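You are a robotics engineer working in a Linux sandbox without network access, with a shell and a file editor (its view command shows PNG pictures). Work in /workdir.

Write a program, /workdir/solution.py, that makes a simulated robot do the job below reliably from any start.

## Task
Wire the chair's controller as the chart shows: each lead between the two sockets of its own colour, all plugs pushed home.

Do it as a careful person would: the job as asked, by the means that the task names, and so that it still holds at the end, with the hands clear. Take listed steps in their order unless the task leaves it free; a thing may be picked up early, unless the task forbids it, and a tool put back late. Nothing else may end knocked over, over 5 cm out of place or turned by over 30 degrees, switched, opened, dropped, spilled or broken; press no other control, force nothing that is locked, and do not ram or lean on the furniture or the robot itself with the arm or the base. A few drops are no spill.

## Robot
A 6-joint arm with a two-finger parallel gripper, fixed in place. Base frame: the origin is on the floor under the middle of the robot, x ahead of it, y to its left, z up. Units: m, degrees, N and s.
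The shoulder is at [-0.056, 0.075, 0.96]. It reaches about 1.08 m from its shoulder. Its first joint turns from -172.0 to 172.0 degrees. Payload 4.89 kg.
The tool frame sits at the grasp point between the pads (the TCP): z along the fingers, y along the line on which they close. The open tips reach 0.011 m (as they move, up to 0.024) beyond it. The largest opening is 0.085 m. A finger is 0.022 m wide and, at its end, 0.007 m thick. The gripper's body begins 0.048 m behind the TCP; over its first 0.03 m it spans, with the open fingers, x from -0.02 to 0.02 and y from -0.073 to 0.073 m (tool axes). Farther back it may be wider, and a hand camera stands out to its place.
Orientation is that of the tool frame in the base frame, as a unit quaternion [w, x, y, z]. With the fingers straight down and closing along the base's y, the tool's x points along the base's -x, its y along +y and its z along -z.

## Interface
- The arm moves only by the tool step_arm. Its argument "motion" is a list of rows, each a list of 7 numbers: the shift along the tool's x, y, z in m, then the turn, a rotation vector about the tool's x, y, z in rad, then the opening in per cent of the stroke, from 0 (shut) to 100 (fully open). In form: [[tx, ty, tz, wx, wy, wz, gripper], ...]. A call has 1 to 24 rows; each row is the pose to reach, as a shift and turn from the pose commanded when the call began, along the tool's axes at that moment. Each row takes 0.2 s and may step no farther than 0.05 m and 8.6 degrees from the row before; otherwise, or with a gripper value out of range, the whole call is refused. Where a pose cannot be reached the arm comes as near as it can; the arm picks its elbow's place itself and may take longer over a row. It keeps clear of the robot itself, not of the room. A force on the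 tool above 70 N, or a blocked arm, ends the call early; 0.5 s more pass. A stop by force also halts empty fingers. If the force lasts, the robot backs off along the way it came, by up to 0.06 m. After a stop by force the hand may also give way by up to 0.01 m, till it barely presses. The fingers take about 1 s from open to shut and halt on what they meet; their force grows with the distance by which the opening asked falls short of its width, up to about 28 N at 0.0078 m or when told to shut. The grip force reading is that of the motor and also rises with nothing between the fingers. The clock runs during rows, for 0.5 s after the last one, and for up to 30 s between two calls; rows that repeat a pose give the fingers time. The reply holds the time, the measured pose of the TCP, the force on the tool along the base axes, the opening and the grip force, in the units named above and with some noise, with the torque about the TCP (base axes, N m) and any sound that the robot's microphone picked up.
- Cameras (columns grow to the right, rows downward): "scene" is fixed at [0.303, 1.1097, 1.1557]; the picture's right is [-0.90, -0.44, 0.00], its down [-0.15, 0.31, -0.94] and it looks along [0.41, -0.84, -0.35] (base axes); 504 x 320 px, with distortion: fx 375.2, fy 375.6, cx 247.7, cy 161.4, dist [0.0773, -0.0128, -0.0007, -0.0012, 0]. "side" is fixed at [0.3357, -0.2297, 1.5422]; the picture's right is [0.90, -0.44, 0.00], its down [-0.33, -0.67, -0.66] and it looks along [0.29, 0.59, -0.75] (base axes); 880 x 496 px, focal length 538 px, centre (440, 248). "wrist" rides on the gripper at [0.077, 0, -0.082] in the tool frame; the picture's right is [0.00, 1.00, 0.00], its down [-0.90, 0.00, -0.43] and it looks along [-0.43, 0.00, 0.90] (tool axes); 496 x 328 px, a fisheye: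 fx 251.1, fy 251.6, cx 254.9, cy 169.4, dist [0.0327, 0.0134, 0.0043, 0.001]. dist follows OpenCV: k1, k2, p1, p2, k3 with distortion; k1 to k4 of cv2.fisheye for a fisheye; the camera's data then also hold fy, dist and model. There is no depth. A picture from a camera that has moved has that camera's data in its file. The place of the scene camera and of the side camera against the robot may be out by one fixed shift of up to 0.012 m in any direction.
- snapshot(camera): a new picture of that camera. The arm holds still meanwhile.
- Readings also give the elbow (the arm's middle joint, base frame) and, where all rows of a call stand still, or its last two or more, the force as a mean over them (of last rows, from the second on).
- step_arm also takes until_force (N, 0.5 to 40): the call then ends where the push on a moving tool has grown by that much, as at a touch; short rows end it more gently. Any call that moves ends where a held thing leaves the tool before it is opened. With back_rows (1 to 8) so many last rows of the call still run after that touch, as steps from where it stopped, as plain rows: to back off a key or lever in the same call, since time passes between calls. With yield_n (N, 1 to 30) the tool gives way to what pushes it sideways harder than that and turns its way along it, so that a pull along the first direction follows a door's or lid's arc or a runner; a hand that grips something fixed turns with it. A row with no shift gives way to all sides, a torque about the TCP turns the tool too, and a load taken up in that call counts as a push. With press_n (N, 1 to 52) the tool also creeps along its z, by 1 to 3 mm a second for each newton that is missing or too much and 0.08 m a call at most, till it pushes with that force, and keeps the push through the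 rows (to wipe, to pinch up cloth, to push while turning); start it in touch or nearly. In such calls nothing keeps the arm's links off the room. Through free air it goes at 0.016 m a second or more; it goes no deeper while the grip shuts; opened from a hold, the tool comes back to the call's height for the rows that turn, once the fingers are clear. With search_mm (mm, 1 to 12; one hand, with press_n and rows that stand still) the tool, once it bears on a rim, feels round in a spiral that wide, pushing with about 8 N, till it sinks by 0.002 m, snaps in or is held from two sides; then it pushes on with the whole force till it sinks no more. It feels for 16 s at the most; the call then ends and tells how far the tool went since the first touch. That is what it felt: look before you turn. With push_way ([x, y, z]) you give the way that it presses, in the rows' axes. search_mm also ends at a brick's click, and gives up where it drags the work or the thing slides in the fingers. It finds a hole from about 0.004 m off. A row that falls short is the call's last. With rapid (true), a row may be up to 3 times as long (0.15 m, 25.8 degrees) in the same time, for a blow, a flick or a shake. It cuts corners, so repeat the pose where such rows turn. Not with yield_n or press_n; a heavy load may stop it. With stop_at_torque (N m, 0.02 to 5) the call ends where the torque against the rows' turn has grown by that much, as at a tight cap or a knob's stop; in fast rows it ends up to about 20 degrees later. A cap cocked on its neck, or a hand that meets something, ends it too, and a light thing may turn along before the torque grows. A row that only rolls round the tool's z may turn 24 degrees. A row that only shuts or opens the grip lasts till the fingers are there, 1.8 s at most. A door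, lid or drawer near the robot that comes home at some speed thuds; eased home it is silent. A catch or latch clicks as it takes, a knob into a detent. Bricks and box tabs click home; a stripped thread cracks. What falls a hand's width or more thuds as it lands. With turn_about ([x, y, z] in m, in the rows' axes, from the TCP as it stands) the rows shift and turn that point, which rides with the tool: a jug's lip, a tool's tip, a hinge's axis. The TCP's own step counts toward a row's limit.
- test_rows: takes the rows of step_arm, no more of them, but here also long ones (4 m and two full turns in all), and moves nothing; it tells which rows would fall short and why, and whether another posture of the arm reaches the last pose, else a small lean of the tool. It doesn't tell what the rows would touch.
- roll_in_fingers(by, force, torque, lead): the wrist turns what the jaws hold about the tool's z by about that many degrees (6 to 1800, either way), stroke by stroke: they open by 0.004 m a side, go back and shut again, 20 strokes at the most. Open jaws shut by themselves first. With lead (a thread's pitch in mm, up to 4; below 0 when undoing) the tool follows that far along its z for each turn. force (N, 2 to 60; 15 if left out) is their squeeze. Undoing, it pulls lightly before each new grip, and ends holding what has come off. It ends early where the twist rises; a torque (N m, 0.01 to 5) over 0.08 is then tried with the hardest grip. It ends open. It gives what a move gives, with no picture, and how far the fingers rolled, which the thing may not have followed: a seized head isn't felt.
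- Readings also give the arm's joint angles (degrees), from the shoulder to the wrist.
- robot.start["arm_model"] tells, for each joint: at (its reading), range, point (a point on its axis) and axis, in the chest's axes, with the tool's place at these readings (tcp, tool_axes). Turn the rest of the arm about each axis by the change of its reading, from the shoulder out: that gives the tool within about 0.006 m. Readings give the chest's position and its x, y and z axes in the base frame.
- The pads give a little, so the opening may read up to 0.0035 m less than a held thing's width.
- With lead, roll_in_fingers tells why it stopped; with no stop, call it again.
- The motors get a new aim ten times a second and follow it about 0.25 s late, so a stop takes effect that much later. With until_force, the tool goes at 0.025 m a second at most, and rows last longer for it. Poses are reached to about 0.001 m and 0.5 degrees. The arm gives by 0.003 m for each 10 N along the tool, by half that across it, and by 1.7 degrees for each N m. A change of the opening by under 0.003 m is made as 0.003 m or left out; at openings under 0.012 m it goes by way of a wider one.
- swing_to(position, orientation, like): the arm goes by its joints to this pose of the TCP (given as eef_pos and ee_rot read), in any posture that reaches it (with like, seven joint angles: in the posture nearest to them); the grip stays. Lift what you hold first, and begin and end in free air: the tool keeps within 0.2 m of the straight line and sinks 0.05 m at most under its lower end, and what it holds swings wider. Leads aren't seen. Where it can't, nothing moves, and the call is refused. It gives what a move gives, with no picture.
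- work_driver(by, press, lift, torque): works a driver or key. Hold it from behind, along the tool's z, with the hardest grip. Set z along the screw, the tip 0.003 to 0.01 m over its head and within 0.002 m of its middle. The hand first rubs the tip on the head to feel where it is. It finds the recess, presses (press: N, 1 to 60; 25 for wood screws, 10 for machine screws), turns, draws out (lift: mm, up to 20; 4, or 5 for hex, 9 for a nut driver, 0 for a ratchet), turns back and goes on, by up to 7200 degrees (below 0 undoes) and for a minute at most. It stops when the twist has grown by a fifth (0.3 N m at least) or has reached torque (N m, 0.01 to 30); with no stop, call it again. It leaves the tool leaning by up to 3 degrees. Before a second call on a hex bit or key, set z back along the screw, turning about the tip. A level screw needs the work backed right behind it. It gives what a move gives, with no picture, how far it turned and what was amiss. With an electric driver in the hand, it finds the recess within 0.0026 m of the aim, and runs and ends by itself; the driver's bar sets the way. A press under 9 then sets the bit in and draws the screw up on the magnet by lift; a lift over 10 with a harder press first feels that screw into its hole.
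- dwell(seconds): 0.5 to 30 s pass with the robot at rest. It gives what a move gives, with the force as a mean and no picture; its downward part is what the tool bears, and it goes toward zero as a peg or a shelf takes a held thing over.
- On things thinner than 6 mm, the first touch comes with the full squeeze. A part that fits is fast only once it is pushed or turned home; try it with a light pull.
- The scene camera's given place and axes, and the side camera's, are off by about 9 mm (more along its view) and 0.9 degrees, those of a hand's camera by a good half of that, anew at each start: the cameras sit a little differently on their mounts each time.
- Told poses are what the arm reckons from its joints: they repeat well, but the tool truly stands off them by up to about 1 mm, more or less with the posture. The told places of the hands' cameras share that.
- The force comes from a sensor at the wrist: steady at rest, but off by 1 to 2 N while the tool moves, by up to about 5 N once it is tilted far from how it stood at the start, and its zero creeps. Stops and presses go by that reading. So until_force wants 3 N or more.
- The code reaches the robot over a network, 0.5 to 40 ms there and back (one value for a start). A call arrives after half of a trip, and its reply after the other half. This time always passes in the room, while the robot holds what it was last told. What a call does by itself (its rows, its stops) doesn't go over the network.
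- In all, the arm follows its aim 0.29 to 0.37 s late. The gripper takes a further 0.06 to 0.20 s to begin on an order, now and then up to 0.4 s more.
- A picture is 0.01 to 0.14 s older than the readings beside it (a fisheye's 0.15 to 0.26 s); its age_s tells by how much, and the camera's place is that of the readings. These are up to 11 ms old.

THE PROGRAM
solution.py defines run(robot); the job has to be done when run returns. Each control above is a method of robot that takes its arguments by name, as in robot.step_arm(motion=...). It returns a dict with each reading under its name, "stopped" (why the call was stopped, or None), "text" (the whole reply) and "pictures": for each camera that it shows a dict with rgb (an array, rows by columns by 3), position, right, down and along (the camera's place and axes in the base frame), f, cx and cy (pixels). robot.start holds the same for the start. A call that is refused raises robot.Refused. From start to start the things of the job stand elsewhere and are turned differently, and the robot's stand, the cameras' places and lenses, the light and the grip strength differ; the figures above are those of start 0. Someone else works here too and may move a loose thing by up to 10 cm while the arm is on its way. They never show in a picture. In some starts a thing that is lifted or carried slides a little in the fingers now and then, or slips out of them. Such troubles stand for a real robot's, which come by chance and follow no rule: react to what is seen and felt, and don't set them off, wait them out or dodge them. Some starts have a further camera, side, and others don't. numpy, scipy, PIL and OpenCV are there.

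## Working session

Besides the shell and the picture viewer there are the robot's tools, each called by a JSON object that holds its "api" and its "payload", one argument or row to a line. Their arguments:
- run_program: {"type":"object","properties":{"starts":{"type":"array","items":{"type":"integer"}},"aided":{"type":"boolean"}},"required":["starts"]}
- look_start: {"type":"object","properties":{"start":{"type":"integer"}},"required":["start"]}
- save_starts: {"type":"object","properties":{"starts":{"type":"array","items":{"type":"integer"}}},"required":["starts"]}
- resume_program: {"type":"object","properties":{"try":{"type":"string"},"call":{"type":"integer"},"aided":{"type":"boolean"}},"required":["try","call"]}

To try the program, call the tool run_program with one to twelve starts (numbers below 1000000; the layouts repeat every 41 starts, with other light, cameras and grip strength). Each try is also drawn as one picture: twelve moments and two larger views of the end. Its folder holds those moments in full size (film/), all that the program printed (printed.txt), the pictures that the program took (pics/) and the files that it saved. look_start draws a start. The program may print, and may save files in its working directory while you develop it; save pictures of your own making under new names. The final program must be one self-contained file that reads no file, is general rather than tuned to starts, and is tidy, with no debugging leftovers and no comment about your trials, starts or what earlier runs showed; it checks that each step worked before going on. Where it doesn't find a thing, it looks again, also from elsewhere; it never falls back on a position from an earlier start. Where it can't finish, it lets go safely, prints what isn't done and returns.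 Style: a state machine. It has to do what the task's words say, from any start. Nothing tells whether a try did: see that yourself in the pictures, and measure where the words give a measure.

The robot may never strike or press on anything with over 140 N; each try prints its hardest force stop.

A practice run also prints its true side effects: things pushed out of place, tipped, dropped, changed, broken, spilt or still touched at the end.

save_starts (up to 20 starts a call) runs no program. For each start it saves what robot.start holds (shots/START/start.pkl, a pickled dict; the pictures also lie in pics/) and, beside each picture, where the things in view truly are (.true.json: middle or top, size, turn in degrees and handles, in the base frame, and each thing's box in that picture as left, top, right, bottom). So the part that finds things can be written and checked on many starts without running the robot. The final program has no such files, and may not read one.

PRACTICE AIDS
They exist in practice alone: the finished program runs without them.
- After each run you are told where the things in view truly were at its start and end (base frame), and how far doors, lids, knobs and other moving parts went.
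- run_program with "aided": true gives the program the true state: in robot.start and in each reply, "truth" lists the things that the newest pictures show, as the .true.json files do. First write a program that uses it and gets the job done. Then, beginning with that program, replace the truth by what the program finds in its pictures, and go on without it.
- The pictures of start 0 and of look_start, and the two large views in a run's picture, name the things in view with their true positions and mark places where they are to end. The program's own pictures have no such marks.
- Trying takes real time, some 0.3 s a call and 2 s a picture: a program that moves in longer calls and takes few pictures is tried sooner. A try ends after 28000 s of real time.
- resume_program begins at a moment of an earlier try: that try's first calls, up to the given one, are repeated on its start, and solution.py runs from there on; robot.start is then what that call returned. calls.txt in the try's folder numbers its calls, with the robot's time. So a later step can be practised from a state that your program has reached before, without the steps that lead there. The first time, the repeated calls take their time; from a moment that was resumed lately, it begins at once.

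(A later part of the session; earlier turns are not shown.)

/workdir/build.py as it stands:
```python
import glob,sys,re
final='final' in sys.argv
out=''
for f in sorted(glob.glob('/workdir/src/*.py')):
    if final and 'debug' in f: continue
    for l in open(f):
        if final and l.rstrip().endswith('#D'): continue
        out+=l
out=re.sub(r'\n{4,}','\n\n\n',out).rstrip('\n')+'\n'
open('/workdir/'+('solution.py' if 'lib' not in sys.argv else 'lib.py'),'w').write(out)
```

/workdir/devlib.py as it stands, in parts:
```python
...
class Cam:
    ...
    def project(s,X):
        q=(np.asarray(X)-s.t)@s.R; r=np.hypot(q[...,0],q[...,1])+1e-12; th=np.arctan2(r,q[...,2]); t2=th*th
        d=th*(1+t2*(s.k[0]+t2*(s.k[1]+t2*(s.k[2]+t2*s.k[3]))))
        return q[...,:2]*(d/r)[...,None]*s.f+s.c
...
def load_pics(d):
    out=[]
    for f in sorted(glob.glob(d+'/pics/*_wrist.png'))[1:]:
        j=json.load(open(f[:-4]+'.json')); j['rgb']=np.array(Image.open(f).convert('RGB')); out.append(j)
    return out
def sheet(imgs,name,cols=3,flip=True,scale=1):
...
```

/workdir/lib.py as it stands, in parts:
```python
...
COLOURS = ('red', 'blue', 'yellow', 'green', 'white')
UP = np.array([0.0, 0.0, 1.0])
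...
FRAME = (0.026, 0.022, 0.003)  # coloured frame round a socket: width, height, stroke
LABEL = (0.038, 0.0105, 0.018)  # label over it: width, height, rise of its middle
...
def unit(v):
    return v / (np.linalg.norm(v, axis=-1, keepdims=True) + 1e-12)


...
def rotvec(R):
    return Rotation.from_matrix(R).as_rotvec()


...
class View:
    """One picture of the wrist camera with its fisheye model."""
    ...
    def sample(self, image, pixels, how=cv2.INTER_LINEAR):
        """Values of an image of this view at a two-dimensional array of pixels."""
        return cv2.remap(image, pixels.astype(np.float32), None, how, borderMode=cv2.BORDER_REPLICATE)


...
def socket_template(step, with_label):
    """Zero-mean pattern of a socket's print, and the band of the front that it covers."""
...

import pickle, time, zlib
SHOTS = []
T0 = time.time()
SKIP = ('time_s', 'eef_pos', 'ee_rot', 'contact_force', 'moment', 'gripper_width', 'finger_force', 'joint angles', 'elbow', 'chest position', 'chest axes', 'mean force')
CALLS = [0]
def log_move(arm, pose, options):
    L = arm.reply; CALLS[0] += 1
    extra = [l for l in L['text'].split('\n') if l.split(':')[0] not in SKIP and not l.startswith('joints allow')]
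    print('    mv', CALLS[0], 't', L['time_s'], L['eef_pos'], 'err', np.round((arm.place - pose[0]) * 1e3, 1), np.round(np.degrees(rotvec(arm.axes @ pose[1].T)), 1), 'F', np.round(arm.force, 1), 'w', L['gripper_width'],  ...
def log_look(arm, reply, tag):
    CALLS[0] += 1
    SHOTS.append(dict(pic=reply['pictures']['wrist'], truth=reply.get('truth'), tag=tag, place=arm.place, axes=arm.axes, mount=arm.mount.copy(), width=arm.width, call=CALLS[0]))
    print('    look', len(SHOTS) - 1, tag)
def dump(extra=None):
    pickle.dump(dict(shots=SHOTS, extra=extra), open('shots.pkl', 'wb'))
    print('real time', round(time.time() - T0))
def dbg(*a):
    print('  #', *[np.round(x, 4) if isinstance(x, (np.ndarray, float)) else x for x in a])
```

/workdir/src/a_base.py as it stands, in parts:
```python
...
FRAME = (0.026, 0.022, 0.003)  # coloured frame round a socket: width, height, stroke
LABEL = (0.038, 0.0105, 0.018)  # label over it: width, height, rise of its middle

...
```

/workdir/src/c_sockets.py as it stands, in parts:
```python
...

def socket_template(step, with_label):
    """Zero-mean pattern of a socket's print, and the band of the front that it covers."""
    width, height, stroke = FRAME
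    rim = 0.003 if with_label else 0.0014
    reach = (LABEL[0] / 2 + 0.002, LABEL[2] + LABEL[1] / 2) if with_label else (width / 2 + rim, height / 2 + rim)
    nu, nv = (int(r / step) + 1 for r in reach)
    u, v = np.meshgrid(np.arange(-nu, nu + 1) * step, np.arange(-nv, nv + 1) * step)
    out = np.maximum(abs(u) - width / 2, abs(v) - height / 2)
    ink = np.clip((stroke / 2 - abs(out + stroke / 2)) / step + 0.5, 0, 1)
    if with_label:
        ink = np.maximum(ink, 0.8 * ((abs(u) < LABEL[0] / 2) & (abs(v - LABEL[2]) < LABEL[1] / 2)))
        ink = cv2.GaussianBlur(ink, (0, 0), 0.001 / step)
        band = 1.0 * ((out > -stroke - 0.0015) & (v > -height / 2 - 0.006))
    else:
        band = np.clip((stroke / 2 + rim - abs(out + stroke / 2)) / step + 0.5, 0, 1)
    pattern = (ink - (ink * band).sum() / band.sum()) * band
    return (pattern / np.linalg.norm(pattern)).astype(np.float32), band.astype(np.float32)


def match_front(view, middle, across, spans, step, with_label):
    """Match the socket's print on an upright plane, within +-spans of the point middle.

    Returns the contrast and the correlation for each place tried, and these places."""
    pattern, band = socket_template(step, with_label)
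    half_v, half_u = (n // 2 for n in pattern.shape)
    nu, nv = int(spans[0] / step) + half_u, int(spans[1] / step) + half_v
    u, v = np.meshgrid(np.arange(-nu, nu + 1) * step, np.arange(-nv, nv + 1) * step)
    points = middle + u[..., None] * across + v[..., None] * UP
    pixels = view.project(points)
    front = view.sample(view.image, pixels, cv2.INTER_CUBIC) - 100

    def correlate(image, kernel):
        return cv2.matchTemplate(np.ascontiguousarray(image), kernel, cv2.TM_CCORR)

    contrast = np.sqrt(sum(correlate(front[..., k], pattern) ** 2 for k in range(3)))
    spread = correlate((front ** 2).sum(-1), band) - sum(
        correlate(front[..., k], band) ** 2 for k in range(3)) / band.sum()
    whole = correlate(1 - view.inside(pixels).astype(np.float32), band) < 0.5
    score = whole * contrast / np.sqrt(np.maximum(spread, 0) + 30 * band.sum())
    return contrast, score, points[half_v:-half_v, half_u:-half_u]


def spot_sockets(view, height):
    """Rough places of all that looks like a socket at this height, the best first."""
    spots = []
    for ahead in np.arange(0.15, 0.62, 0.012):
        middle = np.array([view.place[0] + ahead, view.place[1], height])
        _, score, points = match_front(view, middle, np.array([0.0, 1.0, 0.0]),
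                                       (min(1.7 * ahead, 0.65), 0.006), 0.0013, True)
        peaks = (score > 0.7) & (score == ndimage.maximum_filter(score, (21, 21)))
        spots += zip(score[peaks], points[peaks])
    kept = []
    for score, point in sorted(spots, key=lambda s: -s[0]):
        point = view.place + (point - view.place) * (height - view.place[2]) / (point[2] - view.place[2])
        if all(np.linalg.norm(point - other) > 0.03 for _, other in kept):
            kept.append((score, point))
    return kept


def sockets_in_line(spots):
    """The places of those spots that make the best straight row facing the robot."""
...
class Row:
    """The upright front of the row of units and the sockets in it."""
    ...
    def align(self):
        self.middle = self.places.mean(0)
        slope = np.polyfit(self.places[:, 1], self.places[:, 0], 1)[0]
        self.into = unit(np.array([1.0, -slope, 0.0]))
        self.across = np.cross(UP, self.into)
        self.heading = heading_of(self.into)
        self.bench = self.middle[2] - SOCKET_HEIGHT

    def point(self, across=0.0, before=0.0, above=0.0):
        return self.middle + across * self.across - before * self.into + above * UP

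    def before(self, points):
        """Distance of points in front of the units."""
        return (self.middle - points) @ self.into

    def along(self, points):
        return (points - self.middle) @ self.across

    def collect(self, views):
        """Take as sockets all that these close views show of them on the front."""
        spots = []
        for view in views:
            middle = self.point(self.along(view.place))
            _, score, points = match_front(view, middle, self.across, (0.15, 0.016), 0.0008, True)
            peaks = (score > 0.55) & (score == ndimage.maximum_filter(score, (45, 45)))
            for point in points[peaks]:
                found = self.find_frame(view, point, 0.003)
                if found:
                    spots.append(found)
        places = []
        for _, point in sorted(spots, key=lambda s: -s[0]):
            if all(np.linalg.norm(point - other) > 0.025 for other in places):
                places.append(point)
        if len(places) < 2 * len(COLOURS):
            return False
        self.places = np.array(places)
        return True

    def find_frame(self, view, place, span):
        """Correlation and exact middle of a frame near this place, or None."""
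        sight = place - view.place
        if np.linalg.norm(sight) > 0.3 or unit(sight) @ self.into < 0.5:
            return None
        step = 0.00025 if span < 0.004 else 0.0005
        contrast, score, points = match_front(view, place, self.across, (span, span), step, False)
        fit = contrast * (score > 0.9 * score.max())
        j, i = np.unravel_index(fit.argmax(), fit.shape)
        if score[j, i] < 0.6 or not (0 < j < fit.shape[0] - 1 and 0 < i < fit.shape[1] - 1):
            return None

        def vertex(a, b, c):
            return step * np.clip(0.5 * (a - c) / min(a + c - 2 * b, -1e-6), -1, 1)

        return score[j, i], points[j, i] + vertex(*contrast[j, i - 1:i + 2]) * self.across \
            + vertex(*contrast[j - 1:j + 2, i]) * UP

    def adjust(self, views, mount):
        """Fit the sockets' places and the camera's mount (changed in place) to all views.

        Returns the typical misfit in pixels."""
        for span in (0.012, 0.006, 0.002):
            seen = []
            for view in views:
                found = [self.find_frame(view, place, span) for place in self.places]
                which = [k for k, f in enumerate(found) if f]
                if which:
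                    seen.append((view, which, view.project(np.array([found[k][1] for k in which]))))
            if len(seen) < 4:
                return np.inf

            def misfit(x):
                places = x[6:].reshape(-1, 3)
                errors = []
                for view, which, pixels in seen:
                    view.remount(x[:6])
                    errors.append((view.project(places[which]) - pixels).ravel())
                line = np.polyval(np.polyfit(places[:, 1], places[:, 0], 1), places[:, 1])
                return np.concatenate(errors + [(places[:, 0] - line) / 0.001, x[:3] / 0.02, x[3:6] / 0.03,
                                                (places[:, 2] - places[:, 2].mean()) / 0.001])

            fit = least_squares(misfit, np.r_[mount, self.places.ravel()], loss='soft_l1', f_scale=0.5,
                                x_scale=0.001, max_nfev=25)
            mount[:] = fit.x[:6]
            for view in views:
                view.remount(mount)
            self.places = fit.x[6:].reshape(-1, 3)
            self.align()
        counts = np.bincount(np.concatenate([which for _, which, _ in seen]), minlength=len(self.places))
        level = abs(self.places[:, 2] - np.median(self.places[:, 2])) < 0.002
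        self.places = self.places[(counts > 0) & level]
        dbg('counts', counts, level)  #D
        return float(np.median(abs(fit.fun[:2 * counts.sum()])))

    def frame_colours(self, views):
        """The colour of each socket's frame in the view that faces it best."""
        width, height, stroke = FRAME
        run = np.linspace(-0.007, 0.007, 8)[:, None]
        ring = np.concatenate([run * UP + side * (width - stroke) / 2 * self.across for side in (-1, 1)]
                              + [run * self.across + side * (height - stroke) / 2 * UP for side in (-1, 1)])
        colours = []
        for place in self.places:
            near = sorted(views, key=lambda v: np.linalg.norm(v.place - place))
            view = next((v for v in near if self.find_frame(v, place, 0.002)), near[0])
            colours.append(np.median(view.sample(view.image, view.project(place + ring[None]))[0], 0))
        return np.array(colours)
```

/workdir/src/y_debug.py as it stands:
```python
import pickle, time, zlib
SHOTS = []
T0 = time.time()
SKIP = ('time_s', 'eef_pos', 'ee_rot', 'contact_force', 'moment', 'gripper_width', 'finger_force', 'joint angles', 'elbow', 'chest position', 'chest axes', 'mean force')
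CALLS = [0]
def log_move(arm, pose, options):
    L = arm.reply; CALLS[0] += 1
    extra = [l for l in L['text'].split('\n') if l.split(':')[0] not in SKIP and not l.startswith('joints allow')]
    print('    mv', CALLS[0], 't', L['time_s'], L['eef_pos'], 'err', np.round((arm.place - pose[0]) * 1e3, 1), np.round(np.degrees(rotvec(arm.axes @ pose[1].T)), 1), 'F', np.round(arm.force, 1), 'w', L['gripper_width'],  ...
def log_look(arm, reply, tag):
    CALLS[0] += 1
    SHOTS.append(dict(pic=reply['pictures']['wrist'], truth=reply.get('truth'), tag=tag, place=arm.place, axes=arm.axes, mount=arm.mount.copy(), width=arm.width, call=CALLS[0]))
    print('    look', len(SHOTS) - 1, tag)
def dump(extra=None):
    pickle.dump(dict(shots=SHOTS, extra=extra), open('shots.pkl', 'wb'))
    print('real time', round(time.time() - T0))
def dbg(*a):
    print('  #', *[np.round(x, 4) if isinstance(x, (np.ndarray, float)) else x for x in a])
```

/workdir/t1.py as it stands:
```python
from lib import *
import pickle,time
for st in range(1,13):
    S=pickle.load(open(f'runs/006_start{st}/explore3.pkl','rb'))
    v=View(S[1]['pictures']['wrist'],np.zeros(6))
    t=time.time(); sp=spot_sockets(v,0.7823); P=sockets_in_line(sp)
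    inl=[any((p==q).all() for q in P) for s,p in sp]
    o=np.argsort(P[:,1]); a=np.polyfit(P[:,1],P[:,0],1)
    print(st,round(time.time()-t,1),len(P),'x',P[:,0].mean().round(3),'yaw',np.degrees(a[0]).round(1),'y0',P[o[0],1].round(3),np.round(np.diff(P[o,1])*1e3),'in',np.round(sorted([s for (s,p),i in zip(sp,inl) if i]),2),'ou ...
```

```bash
cd /workdir && python3 - <<'EOF'
import re
s=open('src/c_sockets.py').read()
a=s.index('    def collect(self, views):'); b=s.index('    def find_frame(')
new='''    def collect(self, views):
        """Take as sockets what these close views show of them, at the depth where they agree."""
        scores, eyes, sights, owners = [], [], [], []
        for k, view in enumerate(views):
            spots = []
            for depth in np.arange(-0.03, 0.031, 0.01):
                middle = self.point(self.along(view.place), depth)
                _, score, points = match_front(view, middle, self.across, (0.17, 0.012), 0.001, True)
                peaks = (score > 0.5) & (score == ndimage.maximum_filter(score, (35, 35)))
                spots += zip(score[peaks], unit(points[peaks] - view.place))
            kept = []
            for score, sight in sorted(spots, key=lambda s: -s[0]):
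                if all(np.linalg.norm(sight - other) > 0.1 for other in kept):
                    kept.append(sight)
                    scores.append(score), eyes.append(view.place), sights.append(sight), owners.append(k)
        if not scores:
            return False
        scores, eyes, sights, owners = map(np.array, (scores, eyes, sights, owners))

        def hits(depth):
            return eyes + sights * ((self.before(eyes) - depth) / (sights @ self.into))[:, None]

        def agreement(depth):
            gaps = np.linalg.norm(hits(depth)[:, None] - hits(depth), axis=-1)
            return (np.exp(-(gaps / 0.004) ** 2) * (owners[:, None] != owners)) @ scores ** 2

        depth = max(np.arange(-0.04, 0.04, 0.001), key=lambda d: agreement(d) @ scores ** 2)
        merit, points = scores ** 2 + agreement(depth), hits(depth)
        level = np.median(points[np.argsort(-merit)[:9], 2])
        places = []
        for k in np.argsort(-merit):
            if abs(points[k, 2] - level) < 0.004 and all(np.linalg.norm(points[k] - p) > 0.03 for p in places):
                places.append(points[k])
                dbg('socket', points[k], scores[k], merit[k])  #D
        if len(places) < 2 * len(COLOURS):
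            return False
        self.places = np.array(places)
        self.align()
        return True

'''
open('src/c_sockets.py','w').write(s[:a]+new+s[b:])
open('src/y_debug.py','w').write('''

import pickle, time
SHOTS = []
LOG = []
T0 = time.time()
SKIP = ('time_s', 'eef_pos', 'ee_rot', 'contact_force', 'moment', 'gripper_width', 'finger_force', 'joint angles', 'elbow', 'chest position', 'chest axes', 'mean force')
CALLS = [0]
ECHO = [False]
def fmt(x):
    if isinstance(x, (np.ndarray, float, np.floating)) and np.asarray(x).dtype.kind == 'f':
        return np.array2string(np.round(x, 4), max_line_width=300, suppress_small=True)
    return str(x)
def log(*a):
    LOG.append(' '.join(fmt(x) for x in a))
    if ECHO[0]: print(LOG[-1])
def log_move(arm, pose, options):
    L = arm.reply; CALLS[0] += 1
    extra = [l for l in L['text'].split('\\n') if l.split(':')[0] not in SKIP and not l.startswith('joints allow')]
    log('    mv', CALLS[0], 't', L['time_s'], L['eef_pos'], 'err', np.round((arm.place - pose[0]) * 1e3, 1), np.round(np.degrees(rotvec(arm.axes @ pose[1].T)), 1), 'F', np.round(arm.force, 1), 'w', L['gripper_width'], options or '', extra or '')
TRUTH = [None]
def log_look(arm, reply, tag):
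    CALLS[0] += 1
    TRUTH[0] = reply.get('truth')
    SHOTS.append(dict(pic=reply['pictures']['wrist'], truth=reply.get('truth'), tag=tag, place=arm.place, axes=arm.axes, mount=arm.mount.copy(), width=arm.width, call=CALLS[0]))
    log('    look', len(SHOTS) - 1, tag, 'call', CALLS[0])
EXTRA = {}
def dump():
    pickle.dump(dict(shots=SHOTS, extra=EXTRA), open('shots.pkl', 'wb'))
    log('real time', round(time.time() - T0))
    open('log.txt', 'w').write('\\n'.join(LOG) + '\\n')
def dbg(*a):
    log('  #', *a)
''')
EOF
python3 build.py lib; cat > t2.py <<'EOF'
from lib import *
import lib,sys,time
from devlib import load_pics
for st in (1,4,8,10,12,13,15,18,19,47):
    P=load_pics(f'runs/007_start{st}')[:10]
    mount=np.zeros(6)
    V=[View(p,mount) for p in P]
    t=time.time()
    row=Row(sockets_in_line(spot_sockets(V[0],0.7823))); x0=row.middle[0]
    lib.LOG.clear()
    ok=row.collect(V[1:6]); t1=time.time()-t
    sc=[l.split()[-2:] for l in lib.LOG]
    e=row.adjust(V[1:],mount)
    o=np.argsort(row.places[:,1])
    print(st,ok,len(sc),sc[8:12],round(t1,1),round(time.time()-t,1),'e',round(e,3),'x',round(x0,4),row.middle.round(4),round(row.heading,2),np.round(mount*1e3,1))
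    print('    ',np.round(np.diff(row.places[o,1])*1e3,1),np.round(row.before(row.places[o])*1e3,1),np.round((row.places[o,2]-row.middle[2])*1e3,1),lib.LOG[-1])
    print('    ',row.frame_colours(V[1:6])[o].round().astype(int).tolist())
EOF
python3 t2.py
```

```text
1 True 10 [['0.5745', '0.3455'], ['0.5589', '0.3123']] 0.6 1.9 e 0.097 x 0.811 [ 0.8116 -1.3135  0.782 ] 0.05 [ 1.9 -0.7  1.  -2.4  1.9 -9. ]
     [ 92.1  93.5  81.1  41.9  41.9  41.9  42.  111. ] [-0.  -0.  -0.1  0.1  0.1  0.1  0.   0.1 -0.2] [-0.1 -0.1 -0.1  0.   0.1  0.2  0.   0.1 -0.1]   # counts [7 7 6 4 4 5 2 2 2 0] [ True  True  True  True  True  True  True  True  True  True]
     [[118, 136, 129], [49, 86, 48], [108, 105, 47], [133, 153, 143], [127, 117, 36], [33, 93, 55], [33, 68, 116], [97, 43, 37], [95, 63, 54]]
4 True 11 [['0.7699', '0.5974'], ['0.5556', '0.3087'], ['0.5529', '0.3057']] 0.6 1.9 e 0.088 x 0.7132 [0.708  2.4513 0.7817] 0.04 [ 1.5  0.2 -6.2  5.   5.6 -6.1]
     [ 92.1  93.1  81.   42.   42.1  42.   42.  111.  139.8] [-0.   0.   0.1  0.1 -0.  -0.1 -0.1 -0.1  0.   0.1] [ 0.2  0.   0.1  0.1  0.  -0.  -0.1 -0.1 -0.1 -0.1]   # counts [7 7 6 6 7 5 5 2 2 0 2] [ True  True  True  True  True  True  True  True  True  True  True]
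     [[137, 153, 139], [37, 87, 43], [127, 118, 45], [143, 158, 142], [137, 125, 36], [36, 97, 53], [37, 72, 118], [121, 52, 44], [108, 58, 50], [32, 70, 121]]
8 True 12 [['0.6327', '0.7254'], ['0.6529', '0.7'], ['0.5484', '0.3008'], ['0.5255', '0.2761']] 0.6 2.1 e 0.159 x 0.762 [ 0.7604 -0.0379  0.7821] -0.02 [ 1.5 -1.  -3.6 -1.5 -5.2  3.5]
     [ 92.   93.2  80.9  42.   42.   42.   42.1 111.  140. ] [-0.   0.  -0.1 -0.1 -0.   0.   0.1  0.1  0.1 -0.2] [-0.  -0.1 -0.1 -0.  -0.   0.   0.1  0.1  0.1 -0. ]   # counts [7 7 6 5 5 7 2 5 2 2 0 0] [ True  True  True  True  True  True  True  True  True  True  True  True]
     [[130, 133, 110], [36, 74, 30], [118, 101, 31], [138, 142, 115], [131, 108, 27], [32, 81, 39], [36, 61, 90], [100, 41, 29], [96, 47, 34], [30, 58, 89]]
10 True 11 [['0.7697', '0.6859'], ['0.549', '0.5792'], ['0.5252', '0.2759']] 0.6 1.9 e 0.128 x 0.865 [ 0.8633 -3.5031  0.7828] 0.05 [ 0.1 -3.1  4.  -5.5  2.9 -1.3]
     [ 92.2  93.2  81.   42.   42.   42.   42.  111.2 140.2] [-0.1  0.  -0.1 -0.   0.   0.   0.1  0.2  0.  -0.2] [-0.  -0.1 -0.1 -0.   0.   0.1  0.  -0.1 -0.2  0.3]   # counts [7 7 6 5 6 7 4 2 2 2 0] [ True  True  True  True  True  True  True  True  True  True  True]
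     [[111, 123, 112], [29, 67, 33], [100, 91, 31], [108, 121, 109], [103, 92, 24], [23, 69, 37], [28, 49, 81], [88, 38, 30], [73, 37, 28], [21, 48, 83]]
12 True 10 [['0.6938', '0.6191'], ['0.586', '0.5094']] 0.6 1.8 e 0.131 x 0.7076 [0.709  0.2768 0.7817] 0.01 [ 4.7 -1.9  3.7 -5.6 -8.7 -6.3]
     [ 91.9  93.1  81.   42.   42.   41.9  41.9 111.  140.2] [-0.  -0.1  0.1  0.  -0.  -0.1  0.   0.1 -0.  -0. ] [ 0.1  0.   0.1 -0.  -0.  -0.1 -0.1  0.  -0.1  0.1]   # counts [6 7 7 5 5 4 4 2 1 2] [ True  True  True  True  True  True  True  True  True  True]
     [[109, 125, 117], [41, 78, 42], [108, 103, 46], [120, 138, 129], [103, 96, 30], [24, 73, 42], [25, 54, 92], [87, 38, 33], [78, 54, 46], [23, 52, 91]]
13 True 11 [['0.5907', '0.4677'], ['0.6336', '0.4015'], ['0.5389', '0.2904']] 0.5 1.9 e 0.132 x 0.8609 [0.8614 1.7448 0.7824] -0.02 [-1.2  2.1  2.6  3.7  4.7 -5.5]
     [ 92.   93.1  81.   42.   42.   42.   42.1 111.  140.2] [-0.1 -0.1 -0.1  0.1  0.1  0.1  0.1  0.1 -0.1 -0.1] [ 0.1 -0.1 -0.   0.  -0.1 -0.  -0.  -0.1 -0.1  0.3]   # counts [7 7 6 6 5 6 2 2 4 1 0] [ True  True  True  True  True  True  True  True  True  True  True]
     [[137, 143, 127], [34, 76, 35], [125, 106, 33], [127, 133, 117], [117, 98, 26], [27, 76, 40], [29, 55, 89], [108, 42, 34], [98, 44, 33], [29, 57, 95]]
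15 True 10 [['0.7022', '0.5236'], ['0.5482', '0.3005']] 0.5 1.7 e 0.124 x 0.7983 [0.8096 0.1763 0.7819] 0.05 [ -1.5   1.6  -2.4 -11.7   6.6   8.1]
     [ 92.1  93.   81.   42.   42.   42.   42.1 111.  139.8] [-0.  0. -0.  0.  0. -0. -0. -0.  0. -0.] [ 0.1  0.   0.1  0.   0.  -0.  -0.1 -0.  -0.1  0. ]   # counts [7 7 7 6 5 6 6 2 2 2] [ True  True  True  True  True  True  True  True  True  True]
     [[121, 134, 123], [36, 76, 39], [119, 109, 43], [134, 148, 137], [124, 111, 36], [36, 86, 51], [32, 62, 104], [99, 44, 38], [84, 49, 40], [31, 62, 106]]
18 True 11 [['0.6287', '0.7548'], ['0.6686', '0.6737'], ['0.5497', '0.3021']] 0.5 1.9 e 0.142 x 0.7887 [  0.8    -12.7439   0.7819] -0.04 [ -0.4   6.7  -1.2 -10.4  -6.6  -1.5]
     [ 91.9  93.1  81.   42.   42.   42.   42.1 111.2 140. ] [ 0.  -0.  -0.1 -0.   0.1  0.1  0.1 -0.1  0.  -0.1] [-0.1 -0.1 -0.1  0.   0.1  0.1  0.1  0.  -0.  -0.1]   # counts [7 7 7 6 5 6 6 2 2 2 0] [ True  True  True  True  True  True  True  True  True  True  True]
     [[140, 147, 129], [45, 82, 38], [119, 102, 40], [132, 136, 118], [141, 119, 41], [42, 93, 52], [39, 65, 100], [104, 44, 36], [96, 52, 38], [35, 63, 104]]
19 True 11 [['0.6731', '0.5232'], ['0.5414', '0.2931'], ['0.5128', '0.2629']] 0.5 2.0 e 0.184 x 0.8649 [ 0.8625 -1.017   0.7809] 0.1 [ 5.  -1.7  0.1  6.7  0.8  6.3]
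     [ 92.1  93.2  81.   42.   42.   42.   42.  111.  139.8] [-0.2 -0.1 -0.1  0.1  0.2  0.2  0.1  0.  -0.1 -0.2] [ 0.1  0.1 -0.1 -0.2 -0.2 -0.1 -0.1  0.1  0.   0.5]   # counts [7 7 7 5 5 6 2 4 2 2 0] [ True  True  True  True  True  True  True  True  True  True  True]
     [[125, 133, 118], [35, 74, 35], [121, 104, 34], [140, 147, 130], [110, 94, 26], [24, 72, 38], [26, 51, 85], [101, 39, 31], [93, 44, 33], [28, 58, 95]]
47 True 10 [['0.7836', '0.7355'], ['0.5834', '0.6517']] 0.6 1.8 e 0.09 x 0.8407 [0.86   0.2272 0.7813] 0.02 [ 0.1  6.2 -8.2 -3.4 -1.1  0.1]
     [ 92.   93.1  81.1  42.   42.   42.   42.  111.  139.9] [ 0.   0.1 -0.1 -0.  -0.   0.  -0.  -0.   0.1 -0. ] [-0.  -0.1 -0.1 -0.1 -0.1 -0.1 -0.   0.   0.1  0.3]   # counts [7 7 7 6 6 5 6 2 2 2] [ True  True  True  True  True  True  True  True  True  True]
     [[167, 179, 169], [56, 105, 57], [146, 134, 57], [164, 180, 168], [137, 124, 43], [39, 93, 56], [35, 66, 110], [112, 50, 44], [103, 58, 49], [37, 71, 123]]
```

```bash
cd /workdir && cat > t3.py <<'EOF'
from lib import *
import lib,sys,time
from devlib import load_pics,sheet
ims=[]
for st in (1,10,15,47):
    P=load_pics(f'runs/007_start{st}')[:10]
    mount=np.zeros(6)
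    V=[View(p,mount) for p in P]
    row=Row(sockets_in_line(spot_sockets(V[0],0.7823)))
    ok=row.collect(V[1:6])
    pl=row.places[:10]; pl=pl[np.argsort(-pl[:,1])]
    for p in pl[[0,1,4,7,8,9]]:
        v=min(V[1:6],key=lambda v:np.linalg.norm(v.place-p))
        u,w=np.meshgrid(np.arange(-100,101)*0.00025,np.arange(-80,121)*0.00025)
        ims.append(1.5*v.sample(v.image,v.project(p+u[...,None]*row.across+w[...,None]*UP),cv2.INTER_CUBIC))
sheet(ims,'tmp/a.png',6)
EOF
python3 t3.py
```

```text
(no output)
```

View /workdir/tmp/a.png

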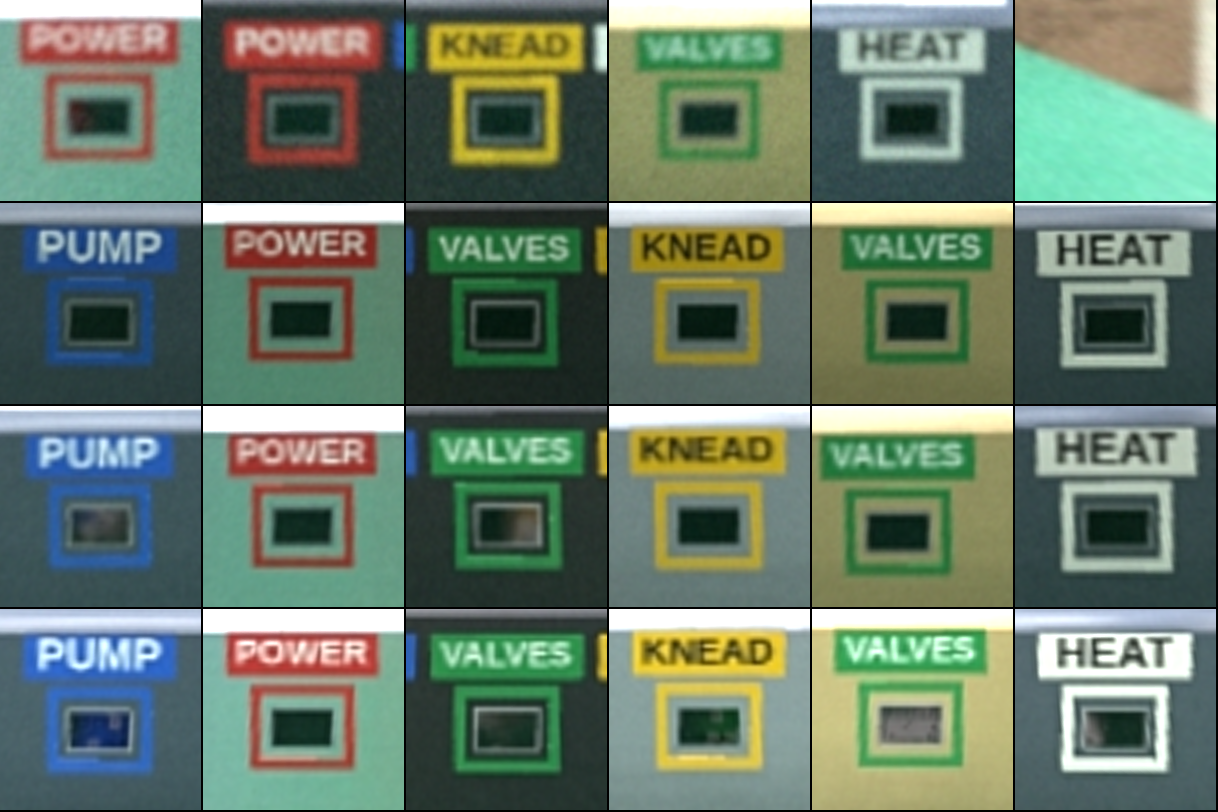

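```bash
cd /workdir && cat > t3.py <<'EOF'
from lib import *
import lib,sys,time,pickle,os
from devlib import load_pics,sheet
OFF=np.array([0,.092,.185,.266,.308,.350,.392,.434,.545,.685])
D={}
if not os.path.exists('tmp/rows.pkl'):
  for st in (1,4,8,10,12,13,15,18,19,47):
    P=load_pics(f'runs/007_start{st}')[:10]
    mount=np.zeros(6)
    V=[View(p,mount) for p in P]
    row=Row(sockets_in_line(spot_sockets(V[0],0.7823)))
    row.collect(V[1:6]); row.adjust(V[1:],mount)
    p0=row.places[np.argmin(row.places[:,1])]
    D[st]=(P,mount,p0+OFF[:,None]*row.across)
  pickle.dump(D,open('tmp/rows.pkl','wb'))
D=pickle.load(open('tmp/rows.pkl','rb'))
def tmpl(step,label,rin,rout,hole=0):
    width,height,stroke=FRAME
    nu,nv=int(0.021/step)+1,int(0.0235/step)+1
    u, v = np.meshgrid(np.arange(-nu, nu + 1) * step, np.arange(-nv, nv + 1) * step)
    out = np.maximum(abs(u) - width / 2, abs(v) - height / 2)
    ink = np.clip((stroke / 2 - abs(out + stroke / 2)) / step + 0.5, 0, 1)
    band=1.0*((out>-stroke-rin)&(out<rout))
    ink = np.maximum(ink, 0.8*((abs(u) < LABEL[0] / 2) & (abs(v - LABEL[2]) < LABEL[1] / 2)))
    ink = cv2.GaussianBlur(ink, (0, 0), 0.0007 / step)
    if label: band=np.maximum(band,label*(v>0.012)*(v<0.021))
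    pattern = (ink - (ink * band).sum() / band.sum()) * band
    return (pattern / np.sqrt((pattern**2/np.maximum(band,1e-6)).sum())).astype(np.float32), band.astype(np.float32)
for name,T,lw in [('orig',lib.socket_template(0.001,True),1),('orig',lib.socket_template(0.001,True),0.4),('frame',tmpl(0.001,0,0.0012,0.004),1),('frame',tmpl(0.001,0,0.0012,0.004),0.4),('frame',tmpl(0.001,0,0.0012,0.004),0.25),('fl',tmpl(0.001,0.3,0.0012,0.004),0.4),('fl',tmpl(0.001,1,0.0012,0.004),0.4),('fl',tmpl(0.001,1,0.0012,0.004),0.25)]:
    lib.socket_template=lambda s,w:T
    res=[];fal=[]
    for st,(P,mount,pl) in D.items():
        tr=np.zeros(10); f=0
        for p in P[1:6]:
            v=View(p,mount); m=v.image.mean(-1,keepdims=True); v.image=(v.image-m+lw*m)/lw**0.5
            mid=pl[0].copy(); mid[1]=v.place[1]
            _,sc,pts=match_front(v,mid,np.array([0,1.,0]),(0.17,0.012),0.001,True)
            d=np.linalg.norm(pts[:,:,None,1:]-pl[:,1:],axis=-1)
            for k in range(10):
                if (d[...,k]<0.003).any(): tr[k]=max(tr[k],sc[d[...,k]<0.003].max())
            f=max(f,sc[d.min(-1)>0.03].max())
        res.append(tr); fal.append(f)
    print(name,lw,'min true',np.min(res,0).round(2),'false',np.round(fal,2))
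EOF
python3 t3.py
```

```text
orig 1 min true [0.76 0.55 0.68 0.82 0.82 0.76 0.78 0.8  0.65 0.63] false [0.63 0.62 0.63 0.63 0.63 0.6  0.62 0.63 0.63 0.63]
orig 0.4 min true [0.76 0.76 0.87 0.82 0.87 0.81 0.79 0.86 0.85 0.72] false [0.61 0.59 0.6  0.6  0.61 0.59 0.6  0.6  0.6  0.59]
frame 1 min true [0.91 0.84 0.87 0.93 0.92 0.87 0.89 0.9  0.86 0.83] false [0.43 0.46 0.47 0.43 0.46 0.43 0.42 0.43 0.45 0.47]
frame 0.4 min true [0.9  0.86 0.91 0.93 0.92 0.88 0.9  0.9  0.89 0.89] false [0.4  0.42 0.45 0.41 0.42 0.42 0.39 0.41 0.43 0.45]
frame 0.25 min true [0.9  0.87 0.91 0.92 0.92 0.89 0.91 0.91 0.9  0.9 ] false [0.38 0.38 0.43 0.39 0.4  0.4  0.38 0.39 0.42 0.43]
fl 0.4 min true [0.85 0.79 0.88 0.89 0.89 0.79 0.81 0.85 0.86 0.77] false [0.4  0.43 0.46 0.41 0.44 0.41 0.39 0.41 0.43 0.44]
fl 0.4 min true [0.77 0.73 0.83 0.82 0.85 0.74 0.74 0.79 0.82 0.68] false [0.43 0.45 0.47 0.45 0.46 0.43 0.44 0.46 0.47 0.46]
fl 0.25 min true [0.77 0.8  0.87 0.82 0.86 0.78 0.76 0.82 0.86 0.73] false [0.42 0.43 0.45 0.43 0.44 0.41 0.41 0.44 0.45 0.44]
```

```bash
cd /workdir && python3 - <<'EOF'
s=open('src/c_sockets.py').read()
a=s.index('def socket_template'); b=s.index('def match_front')
s=s[:a]+'''def socket_template(step, rim):
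    """Zero-mean pattern of a socket's frame, and the band that it covers: the frame and a rim."""
    width, height, stroke = FRAME
    nu, nv = int((width / 2 + rim) / step) + 1, int((height / 2 + rim) / step) + 1
    u, v = np.meshgrid(np.arange(-nu, nu + 1) * step, np.arange(-nv, nv + 1) * step)
    out = np.maximum(abs(u) - width / 2, abs(v) - height / 2)
    ink = np.clip((stroke / 2 - abs(out + stroke / 2)) / step + 0.5, 0, 1)
    ink = cv2.GaussianBlur(np.maximum(ink, 0.8 * (v > LABEL_FOOT)), (0, 0), 0.7)
    band = np.clip(np.minimum(rim - out, out + stroke + 0.0013) / step + 0.5, 0, 1)
    pattern = (ink - (ink * band).sum() / band.sum()) * band
    return (pattern / np.linalg.norm(pattern)).astype(np.float32), band.astype(np.float32)


'''+s[b:]
s=s.replace("def match_front(view, middle, across, spans, step, with_label):","def match_front(view, middle, across, spans, step, rim=0.004):")
s=s.replace("socket_template(step, with_label)","socket_template(step, rim)")
s=s.replace("    front = view.sample(view.image, pixels, cv2.INTER_CUBIC) - 100\n","    front = view.sample(view.image, pixels, cv2.INTER_CUBIC) - 100\n    front = 1.6 * front - front.mean(-1, keepdims=True)  # hue counts for more than brightness\n")
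s=s.replace("0.0013, True)","0.0013)").replace("0.001, True)","0.001)").replace("step, False)","step, 0.0014)")
s=s.replace("peaks = (score > 0.5) &","peaks = (score > 0.6) &")
s=s.replace("peaks = (score > 0.7) &","peaks = (score > 0.62) &")
a=s.index('        for span in (0.012, 0.006, 0.002):'); b=s.index('            def misfit(x):')
s=s[:a]+'''        for span in (0.012, 0.006, 0.002):
            found = [[self.find_frame(view, place, span) for place in self.places] for view in views]
            real = np.any([[f is not None for f in frames] for frames in found], axis=0)
            seen = []
            for view, frames in zip(views, found):
                frames = list(itertools.compress(frames, real))
                which = [k for k, f in enumerate(frames) if f is not None]
                if which:
                    seen.append((view, which, view.project(np.array([frames[k] for k in which]))))
            if len(seen) < 4 or real.sum() < 2 * len(COLOURS):
                return np.inf
            self.places = self.places[real]

'''+s[b:]
a=s.index('        counts = np.bincount'); b=s.index('    def frame_colours')
s=s[:a]+'''        return float(np.median(abs(fit.fun[:2 * sum(len(which) for _, which, _ in seen)])))

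'''+s[b:]
s=s.replace('"""Correlation and exact middle of a frame near this place, or None."""','"""The exact middle of a frame near this place, or None."""')
s=s.replace('''return score[j, i], points[j, i] + vertex(*contrast[j, i - 1:i + 2]) * self.across \\
            + vertex(*contrast[j - 1:j + 2, i]) * UP''','''return (points[j, i] + vertex(*contrast[j, i - 1:i + 2]) * self.across
                + vertex(*contrast[j - 1:j + 2, i]) * UP)''')
s=s.replace("if self.find_frame(v, place, 0.002))","if self.find_frame(v, place, 0.002) is not None)")
open('src/c_sockets.py','w').write(s)
s=open('src/a_base.py').read()
s=s.replace("LABEL = (0.038, 0.0105, 0.018)  # label over it: width, height, rise of its middle","LABEL_FOOT = 0.0128           # where the label begins, over the socket's axis")
open('src/a_base.py','w').write(s)
EOF
python3 build.py lib; sed -i "s/,lib.LOG\[-1\])/)/; /frame_colours/d" t2.py; python3 t2.py; python3 t1.py
```

```text
1 True 10 [['0.8715', '0.9808'], ['0.9157', '0.8386']] 0.5 1.8 e 0.08 x 0.8108 [0.8102 0.3261 0.782 ] 0.05 [ 1.9 -0.8  1.  -2.5  2.  -9. ]
     [ 92.1  93.5  81.1  41.9  42.   41.9  42.  111.  139.8] [-0.  -0.1 -0.1  0.1  0.2  0.1  0.   0.  -0.2 -0. ] [-0.1 -0.1 -0.1  0.   0.1  0.1  0.   0.1 -0.1  0. ]
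4 True 10 [['0.9031', '1.3178'], ['0.9252', '0.856']] 0.4 1.6 e 0.082 x 0.7126 [0.7097 0.2266 0.7818] 0.04 [ 1.5  0.2 -6.2  4.6  5.5 -6.1]
     [ 92.1  93.1  81.   42.   42.2  42.   42.  111.  139.9] [-0.   0.   0.1  0.   0.  -0.1 -0.1 -0.1  0.   0.1] [ 0.2  0.1  0.1  0.1  0.  -0.1 -0.1 -0.2 -0.1 -0.1]
8 True 10 [['0.9296', '1.1861'], ['0.9644', '0.9301']] 0.5 1.7 e 0.157 x 0.7616 [0.7605 0.2257 0.782 ] -0.02 [ 1.5 -1.  -3.6 -1.6 -5.1  3.4]
     [ 92.   93.2  80.9  42.   42.   42.   42.1 111.1 140. ] [-0.   0.  -0.1 -0.1 -0.   0.   0.1  0.1  0.1 -0.2] [-0.  -0.1 -0.1  0.  -0.   0.   0.1  0.1  0.1 -0.1]
10 True 10 [['0.8976', '1.2981'], ['0.9238', '0.8534']] 0.4 1.6 e 0.121 x 0.864 [0.86   0.2766 0.7828] 0.05 [ 0.2 -3.2  3.9 -6.1  2.8 -1.3]
     [ 92.2  93.2  81.   42.   42.   42.   42.  111.2 140.2] [-0.1 -0.  -0.  -0.   0.   0.   0.1  0.1  0.  -0.2] [ 0.  -0.  -0.1  0.   0.   0.1  0.  -0.1 -0.2  0.2]
12 True 10 [['0.9111', '1.0007'], ['0.9583', '0.9183']] 0.4 1.7 e 0.13 x 0.7074 [0.709  0.2768 0.7817] 0.01 [ 4.7 -1.9  3.6 -6.1 -8.7 -6.3]
     [ 91.9  93.   81.   42.   41.9  42.   41.9 111.  140.2] [-0.  -0.1  0.1  0.  -0.  -0.   0.1  0.1 -0.1 -0.1] [ 0.1  0.1  0.  -0.  -0.  -0.  -0.   0.  -0.1 -0.1]
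13 True 10 [['0.9099', '1.2254'], ['0.9162', '0.8395']] 0.4 1.7 e 0.121 x 0.8601 [0.861  0.227  0.7823] -0.02 [-1.2  2.1  2.6  3.4  4.8 -5.5]
     [ 92.   93.1  81.   42.   42.   42.   42.1 111.  140.2] [-0.1 -0.1 -0.1  0.1  0.1  0.1  0.1  0.1 -0.1 -0.1] [ 0.1 -0.  -0.1  0.  -0.1 -0.  -0.1 -0.1 -0.1  0.3]
15 True 10 [['0.9627', '0.981'], ['0.9592', '0.9202']] 0.4 1.7 e 0.119 x 0.798 [0.8096 0.1764 0.7819] 0.05 [ -1.4   1.7  -2.4 -11.2   6.2   8.1]
     [ 92.1  93.   81.   42.   42.   42.   42.1 111.  139.8] [-0.  0. -0.  0.  0. -0. -0.  0.  0. -0.] [ 0.1  0.1  0.   0.  -0.  -0.  -0.1 -0.1 -0.1 -0. ]
18 True 10 [['0.9519', '1.3659'], ['0.9281', '1.104']] 0.5 1.8 e 0.147 x 0.789 [0.8098 0.2268 0.7819] -0.04 [ -0.5   6.6  -1.3 -11.2  -6.5  -1.4]
     [ 91.9  93.1  81.   42.   42.   42.   42.1 111.3 140.1] [ 0.  -0.  -0.1  0.   0.1  0.1  0.1 -0.1  0.  -0.1] [-0.1 -0.1 -0.1  0.1  0.1  0.1  0.1 -0.  -0.  -0.1]
19 True 10 [['0.9313', '0.8674'], ['0.9212', '0.8486']] 0.5 1.7 e 0.174 x 0.864 [0.8602 0.2777 0.7805] 0.09 [ 4.8 -2.5  0.1  4.6  1.   6.1]
     [ 92.1  93.2  81.   42.   42.   42.   41.9 110.9 140. ] [-0.2 -0.1 -0.   0.1  0.2  0.2  0.2 -0.  -0.2 -0.1] [ 0.1  0.1 -0.1 -0.2 -0.2 -0.1 -0.1 -0.   0.1  0.4]
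47 True 10 [['0.9184', '1.3222'], ['0.8698', '0.9195']] 0.5 1.7 e 0.1 x 0.8404 [0.86   0.2272 0.7812] 0.01 [ 0.1  6.1 -8.2 -4.1 -1.4  0.1]
     [ 92.   93.1  81.   42.   42.1  42.   42.  111.  139.9] [ 0.   0.1 -0.  -0.  -0.  -0.  -0.  -0.   0.1  0. ] [ 0.  -0.  -0.2 -0.  -0.1 -0.  -0.   0.   0.1  0.3]
1 0.3 9 x 0.809 yaw 0.9 y0 0.001 [ 91.  91.  81.  42.  43.  42.  43. 112.] in [0.66 0.67 0.77 0.78 0.78 0.8  0.82 0.84 0.88] out []
2 0.3 10 x 0.752 yaw -0.7 y0 0.009 [ 90.  89.  78.  40.  40.  40.  40. 105. 132.] in [0.71 0.79 0.84 0.85 0.87 0.88 0.89 0.91 0.91 0.92] out []
3 0.2 10 x 0.852 yaw -0.4 y0 -0.138 [ 90.  90.  80.  41.  42.  41.  41. 109. 136.] in [0.66 0.73 0.74 0.81 0.82 0.83 0.84 0.85 0.85 0.91] out []
4 0.2 9 x 0.712 yaw 0.6 y0 -0.005 [ 91.  80.  41.  41.  42.  40. 110. 139.] in [0.72 0.72 0.81 0.85 0.86 0.86 0.87 0.91 0.96] out []
5 0.2 10 x 0.804 yaw 0.0 y0 -0.04 [ 90.  90.  78.  41.  41.  40.  41. 108. 135.] in [0.72 0.72 0.75 0.82 0.84 0.85 0.87 0.88 0.89 0.9 ] out []
6 0.2 10 x 0.864 yaw 0.4 y0 -0.114 [ 96.  96.  83.  43.  43.  44.  42. 115. 147.] in [0.73 0.74 0.79 0.8  0.8  0.84 0.85 0.85 0.86 0.96] out []
7 0.2 10 x 0.854 yaw 0.8 y0 -0.094 [ 91.  91.  81.  41.  42.  42.  42. 112. 144.] in [0.64 0.7  0.78 0.79 0.81 0.82 0.83 0.84 0.84 0.87] out []
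8 0.2 10 x 0.761 yaw -0.5 y0 -0.097 [ 92.  92.  80.  42.  42.  42.  42. 109. 139.] in [0.71 0.74 0.83 0.83 0.88 0.88 0.89 0.9  0.9  0.92] out []
9 0.2 10 x 0.799 yaw 0.6 y0 -0.033 [ 88.  88.  76.  40.  40.  40.  39. 108. 135.] in [0.71 0.74 0.76 0.8  0.8  0.84 0.84 0.85 0.87 0.91] out []
10 0.2 10 x 0.865 yaw -0.0 y0 -0.059 [ 94.  96.  83.  43.  43.  43.  43. 114. 140.] in [0.68 0.73 0.77 0.78 0.79 0.81 0.83 0.84 0.88 0.89] out []
11 0.2 10 x 0.755 yaw 0.6 y0 -0.093 [ 88.  91.  79.  41.  42.  41.  41. 110. 138.] in [0.68 0.7  0.78 0.79 0.81 0.82 0.83 0.85 0.88 0.94] out []
12 0.2 9 x 0.707 yaw 0.3 y0 -0.049 [ 91.  91.  82.  42.  42.  42.  43. 114.] in [0.65 0.76 0.79 0.8  0.81 0.81 0.83 0.86 0.9 ] out []
```

```bash
cd /workdir && python3 - <<'EOF'
from devlib import *
S=pickle.load(open('runs/005_start0/shots.pkl','rb'))
ims=[]
print([s['tag'] for s in S if 'wrist' in s['pictures']])
for s in S:
    if 'wrist' in s['pictures'] and s['tag'] in ('grip','front'):
        ims.append(s['pictures']['wrist']['rgb'][40:200,195:315])
sheet(ims[:12],'tmp/a.png',6,scale=2.4)
S=pickle.load(open('runs/007_start47/shots.pkl','rb'))['shots']
ims=[s['pic']['rgb'][:260,110:400] for s in S if s['tag']=='plug'][1::2]
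sheet(ims,'tmp/b.png',5)
EOF
```

```text
['pre', 'grip', 'front', 'touch', 'in', 'after', 'pre', 'grip', 'front', 'touch', 'in', 'after', 'pre', 'grip', 'front', 'touch', 'in', 'after', 'pre', 'grip', 'front', 'touch', 'in', 'after', 'pre', 'grip', 'front', 'touch', 'in', 'after', 'pre', 'grip', 'front', 'touch', 'in', 'after', 'pre', 'grip', 'front', 'touch', 'in', 'after', 'pre', 'grip', 'front', 'touch', 'in', 'after', 'pre', 'grip', 'front', 'touch', 'in', 'after', 'pre', 'grip', 'front', 'touch', 'in', 'after', 'end']
```

View /workdir/tmp/a.png

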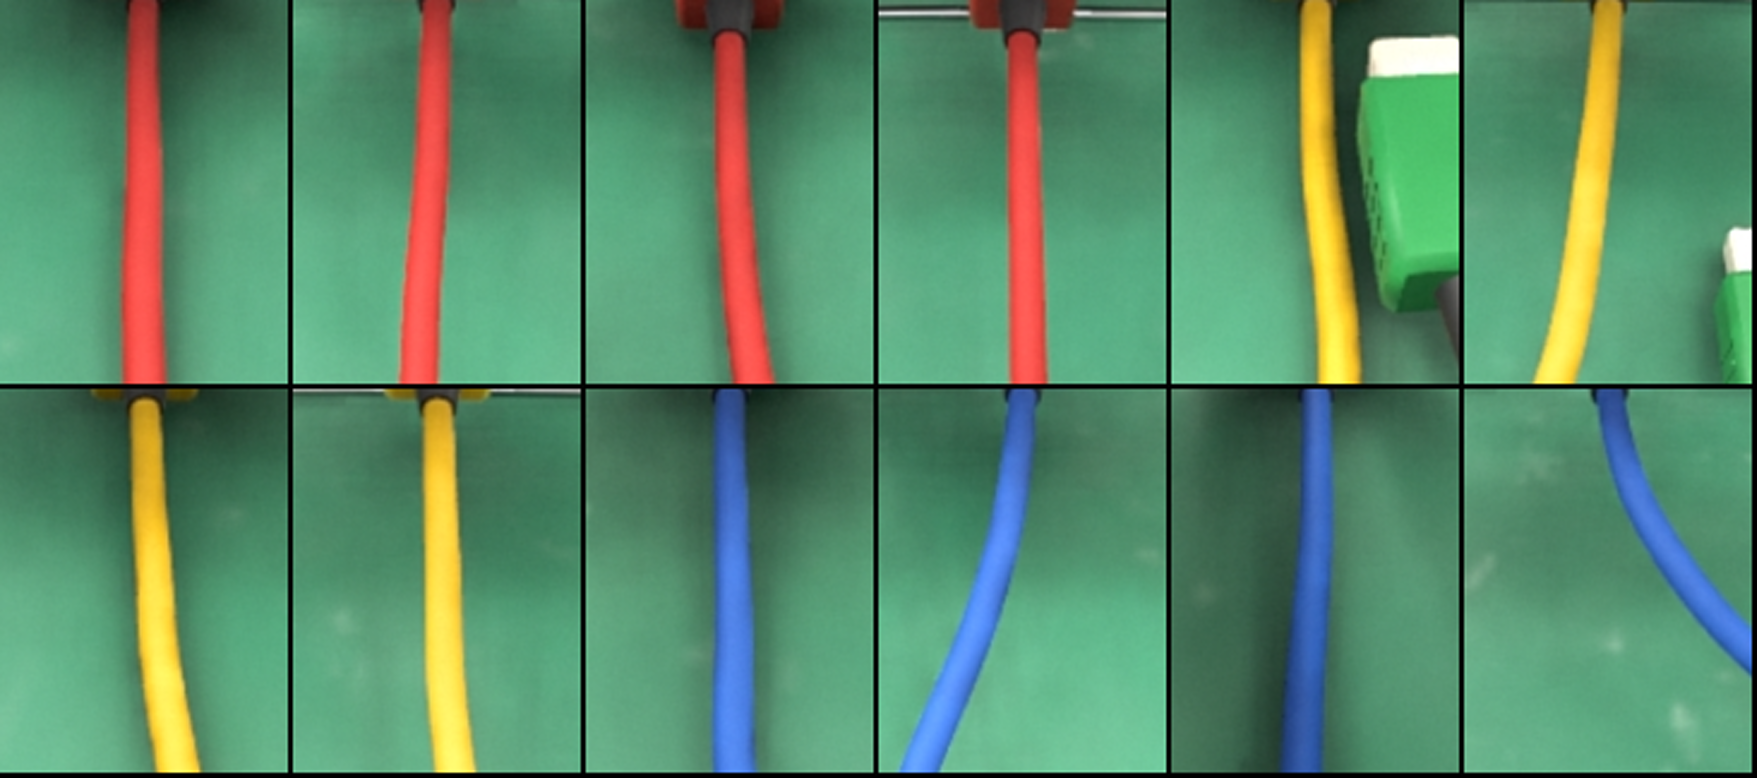

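View /workdir/tmp/b.png

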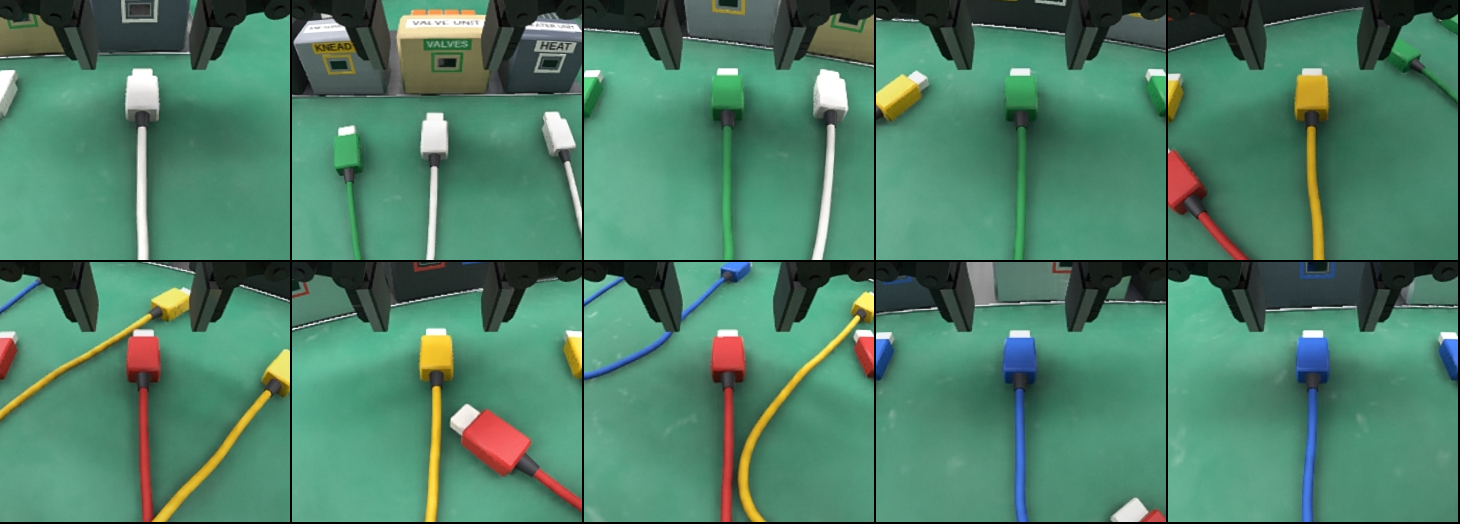

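```bash
cd /workdir && python3 - <<'EOF'
from devlib import *
S=pickle.load(open('runs/005_start0/shots.pkl','rb'))
ims=[]
for s in S:
    if 'wrist' in s['pictures'] and s['tag'] in ('front',):
        ims.append(s['pictures']['wrist']['rgb'][165:275,210:300])
sheet(ims[:10],'tmp/a.png',5,scale=3.4)
EOF
```

```text
(no output)
```

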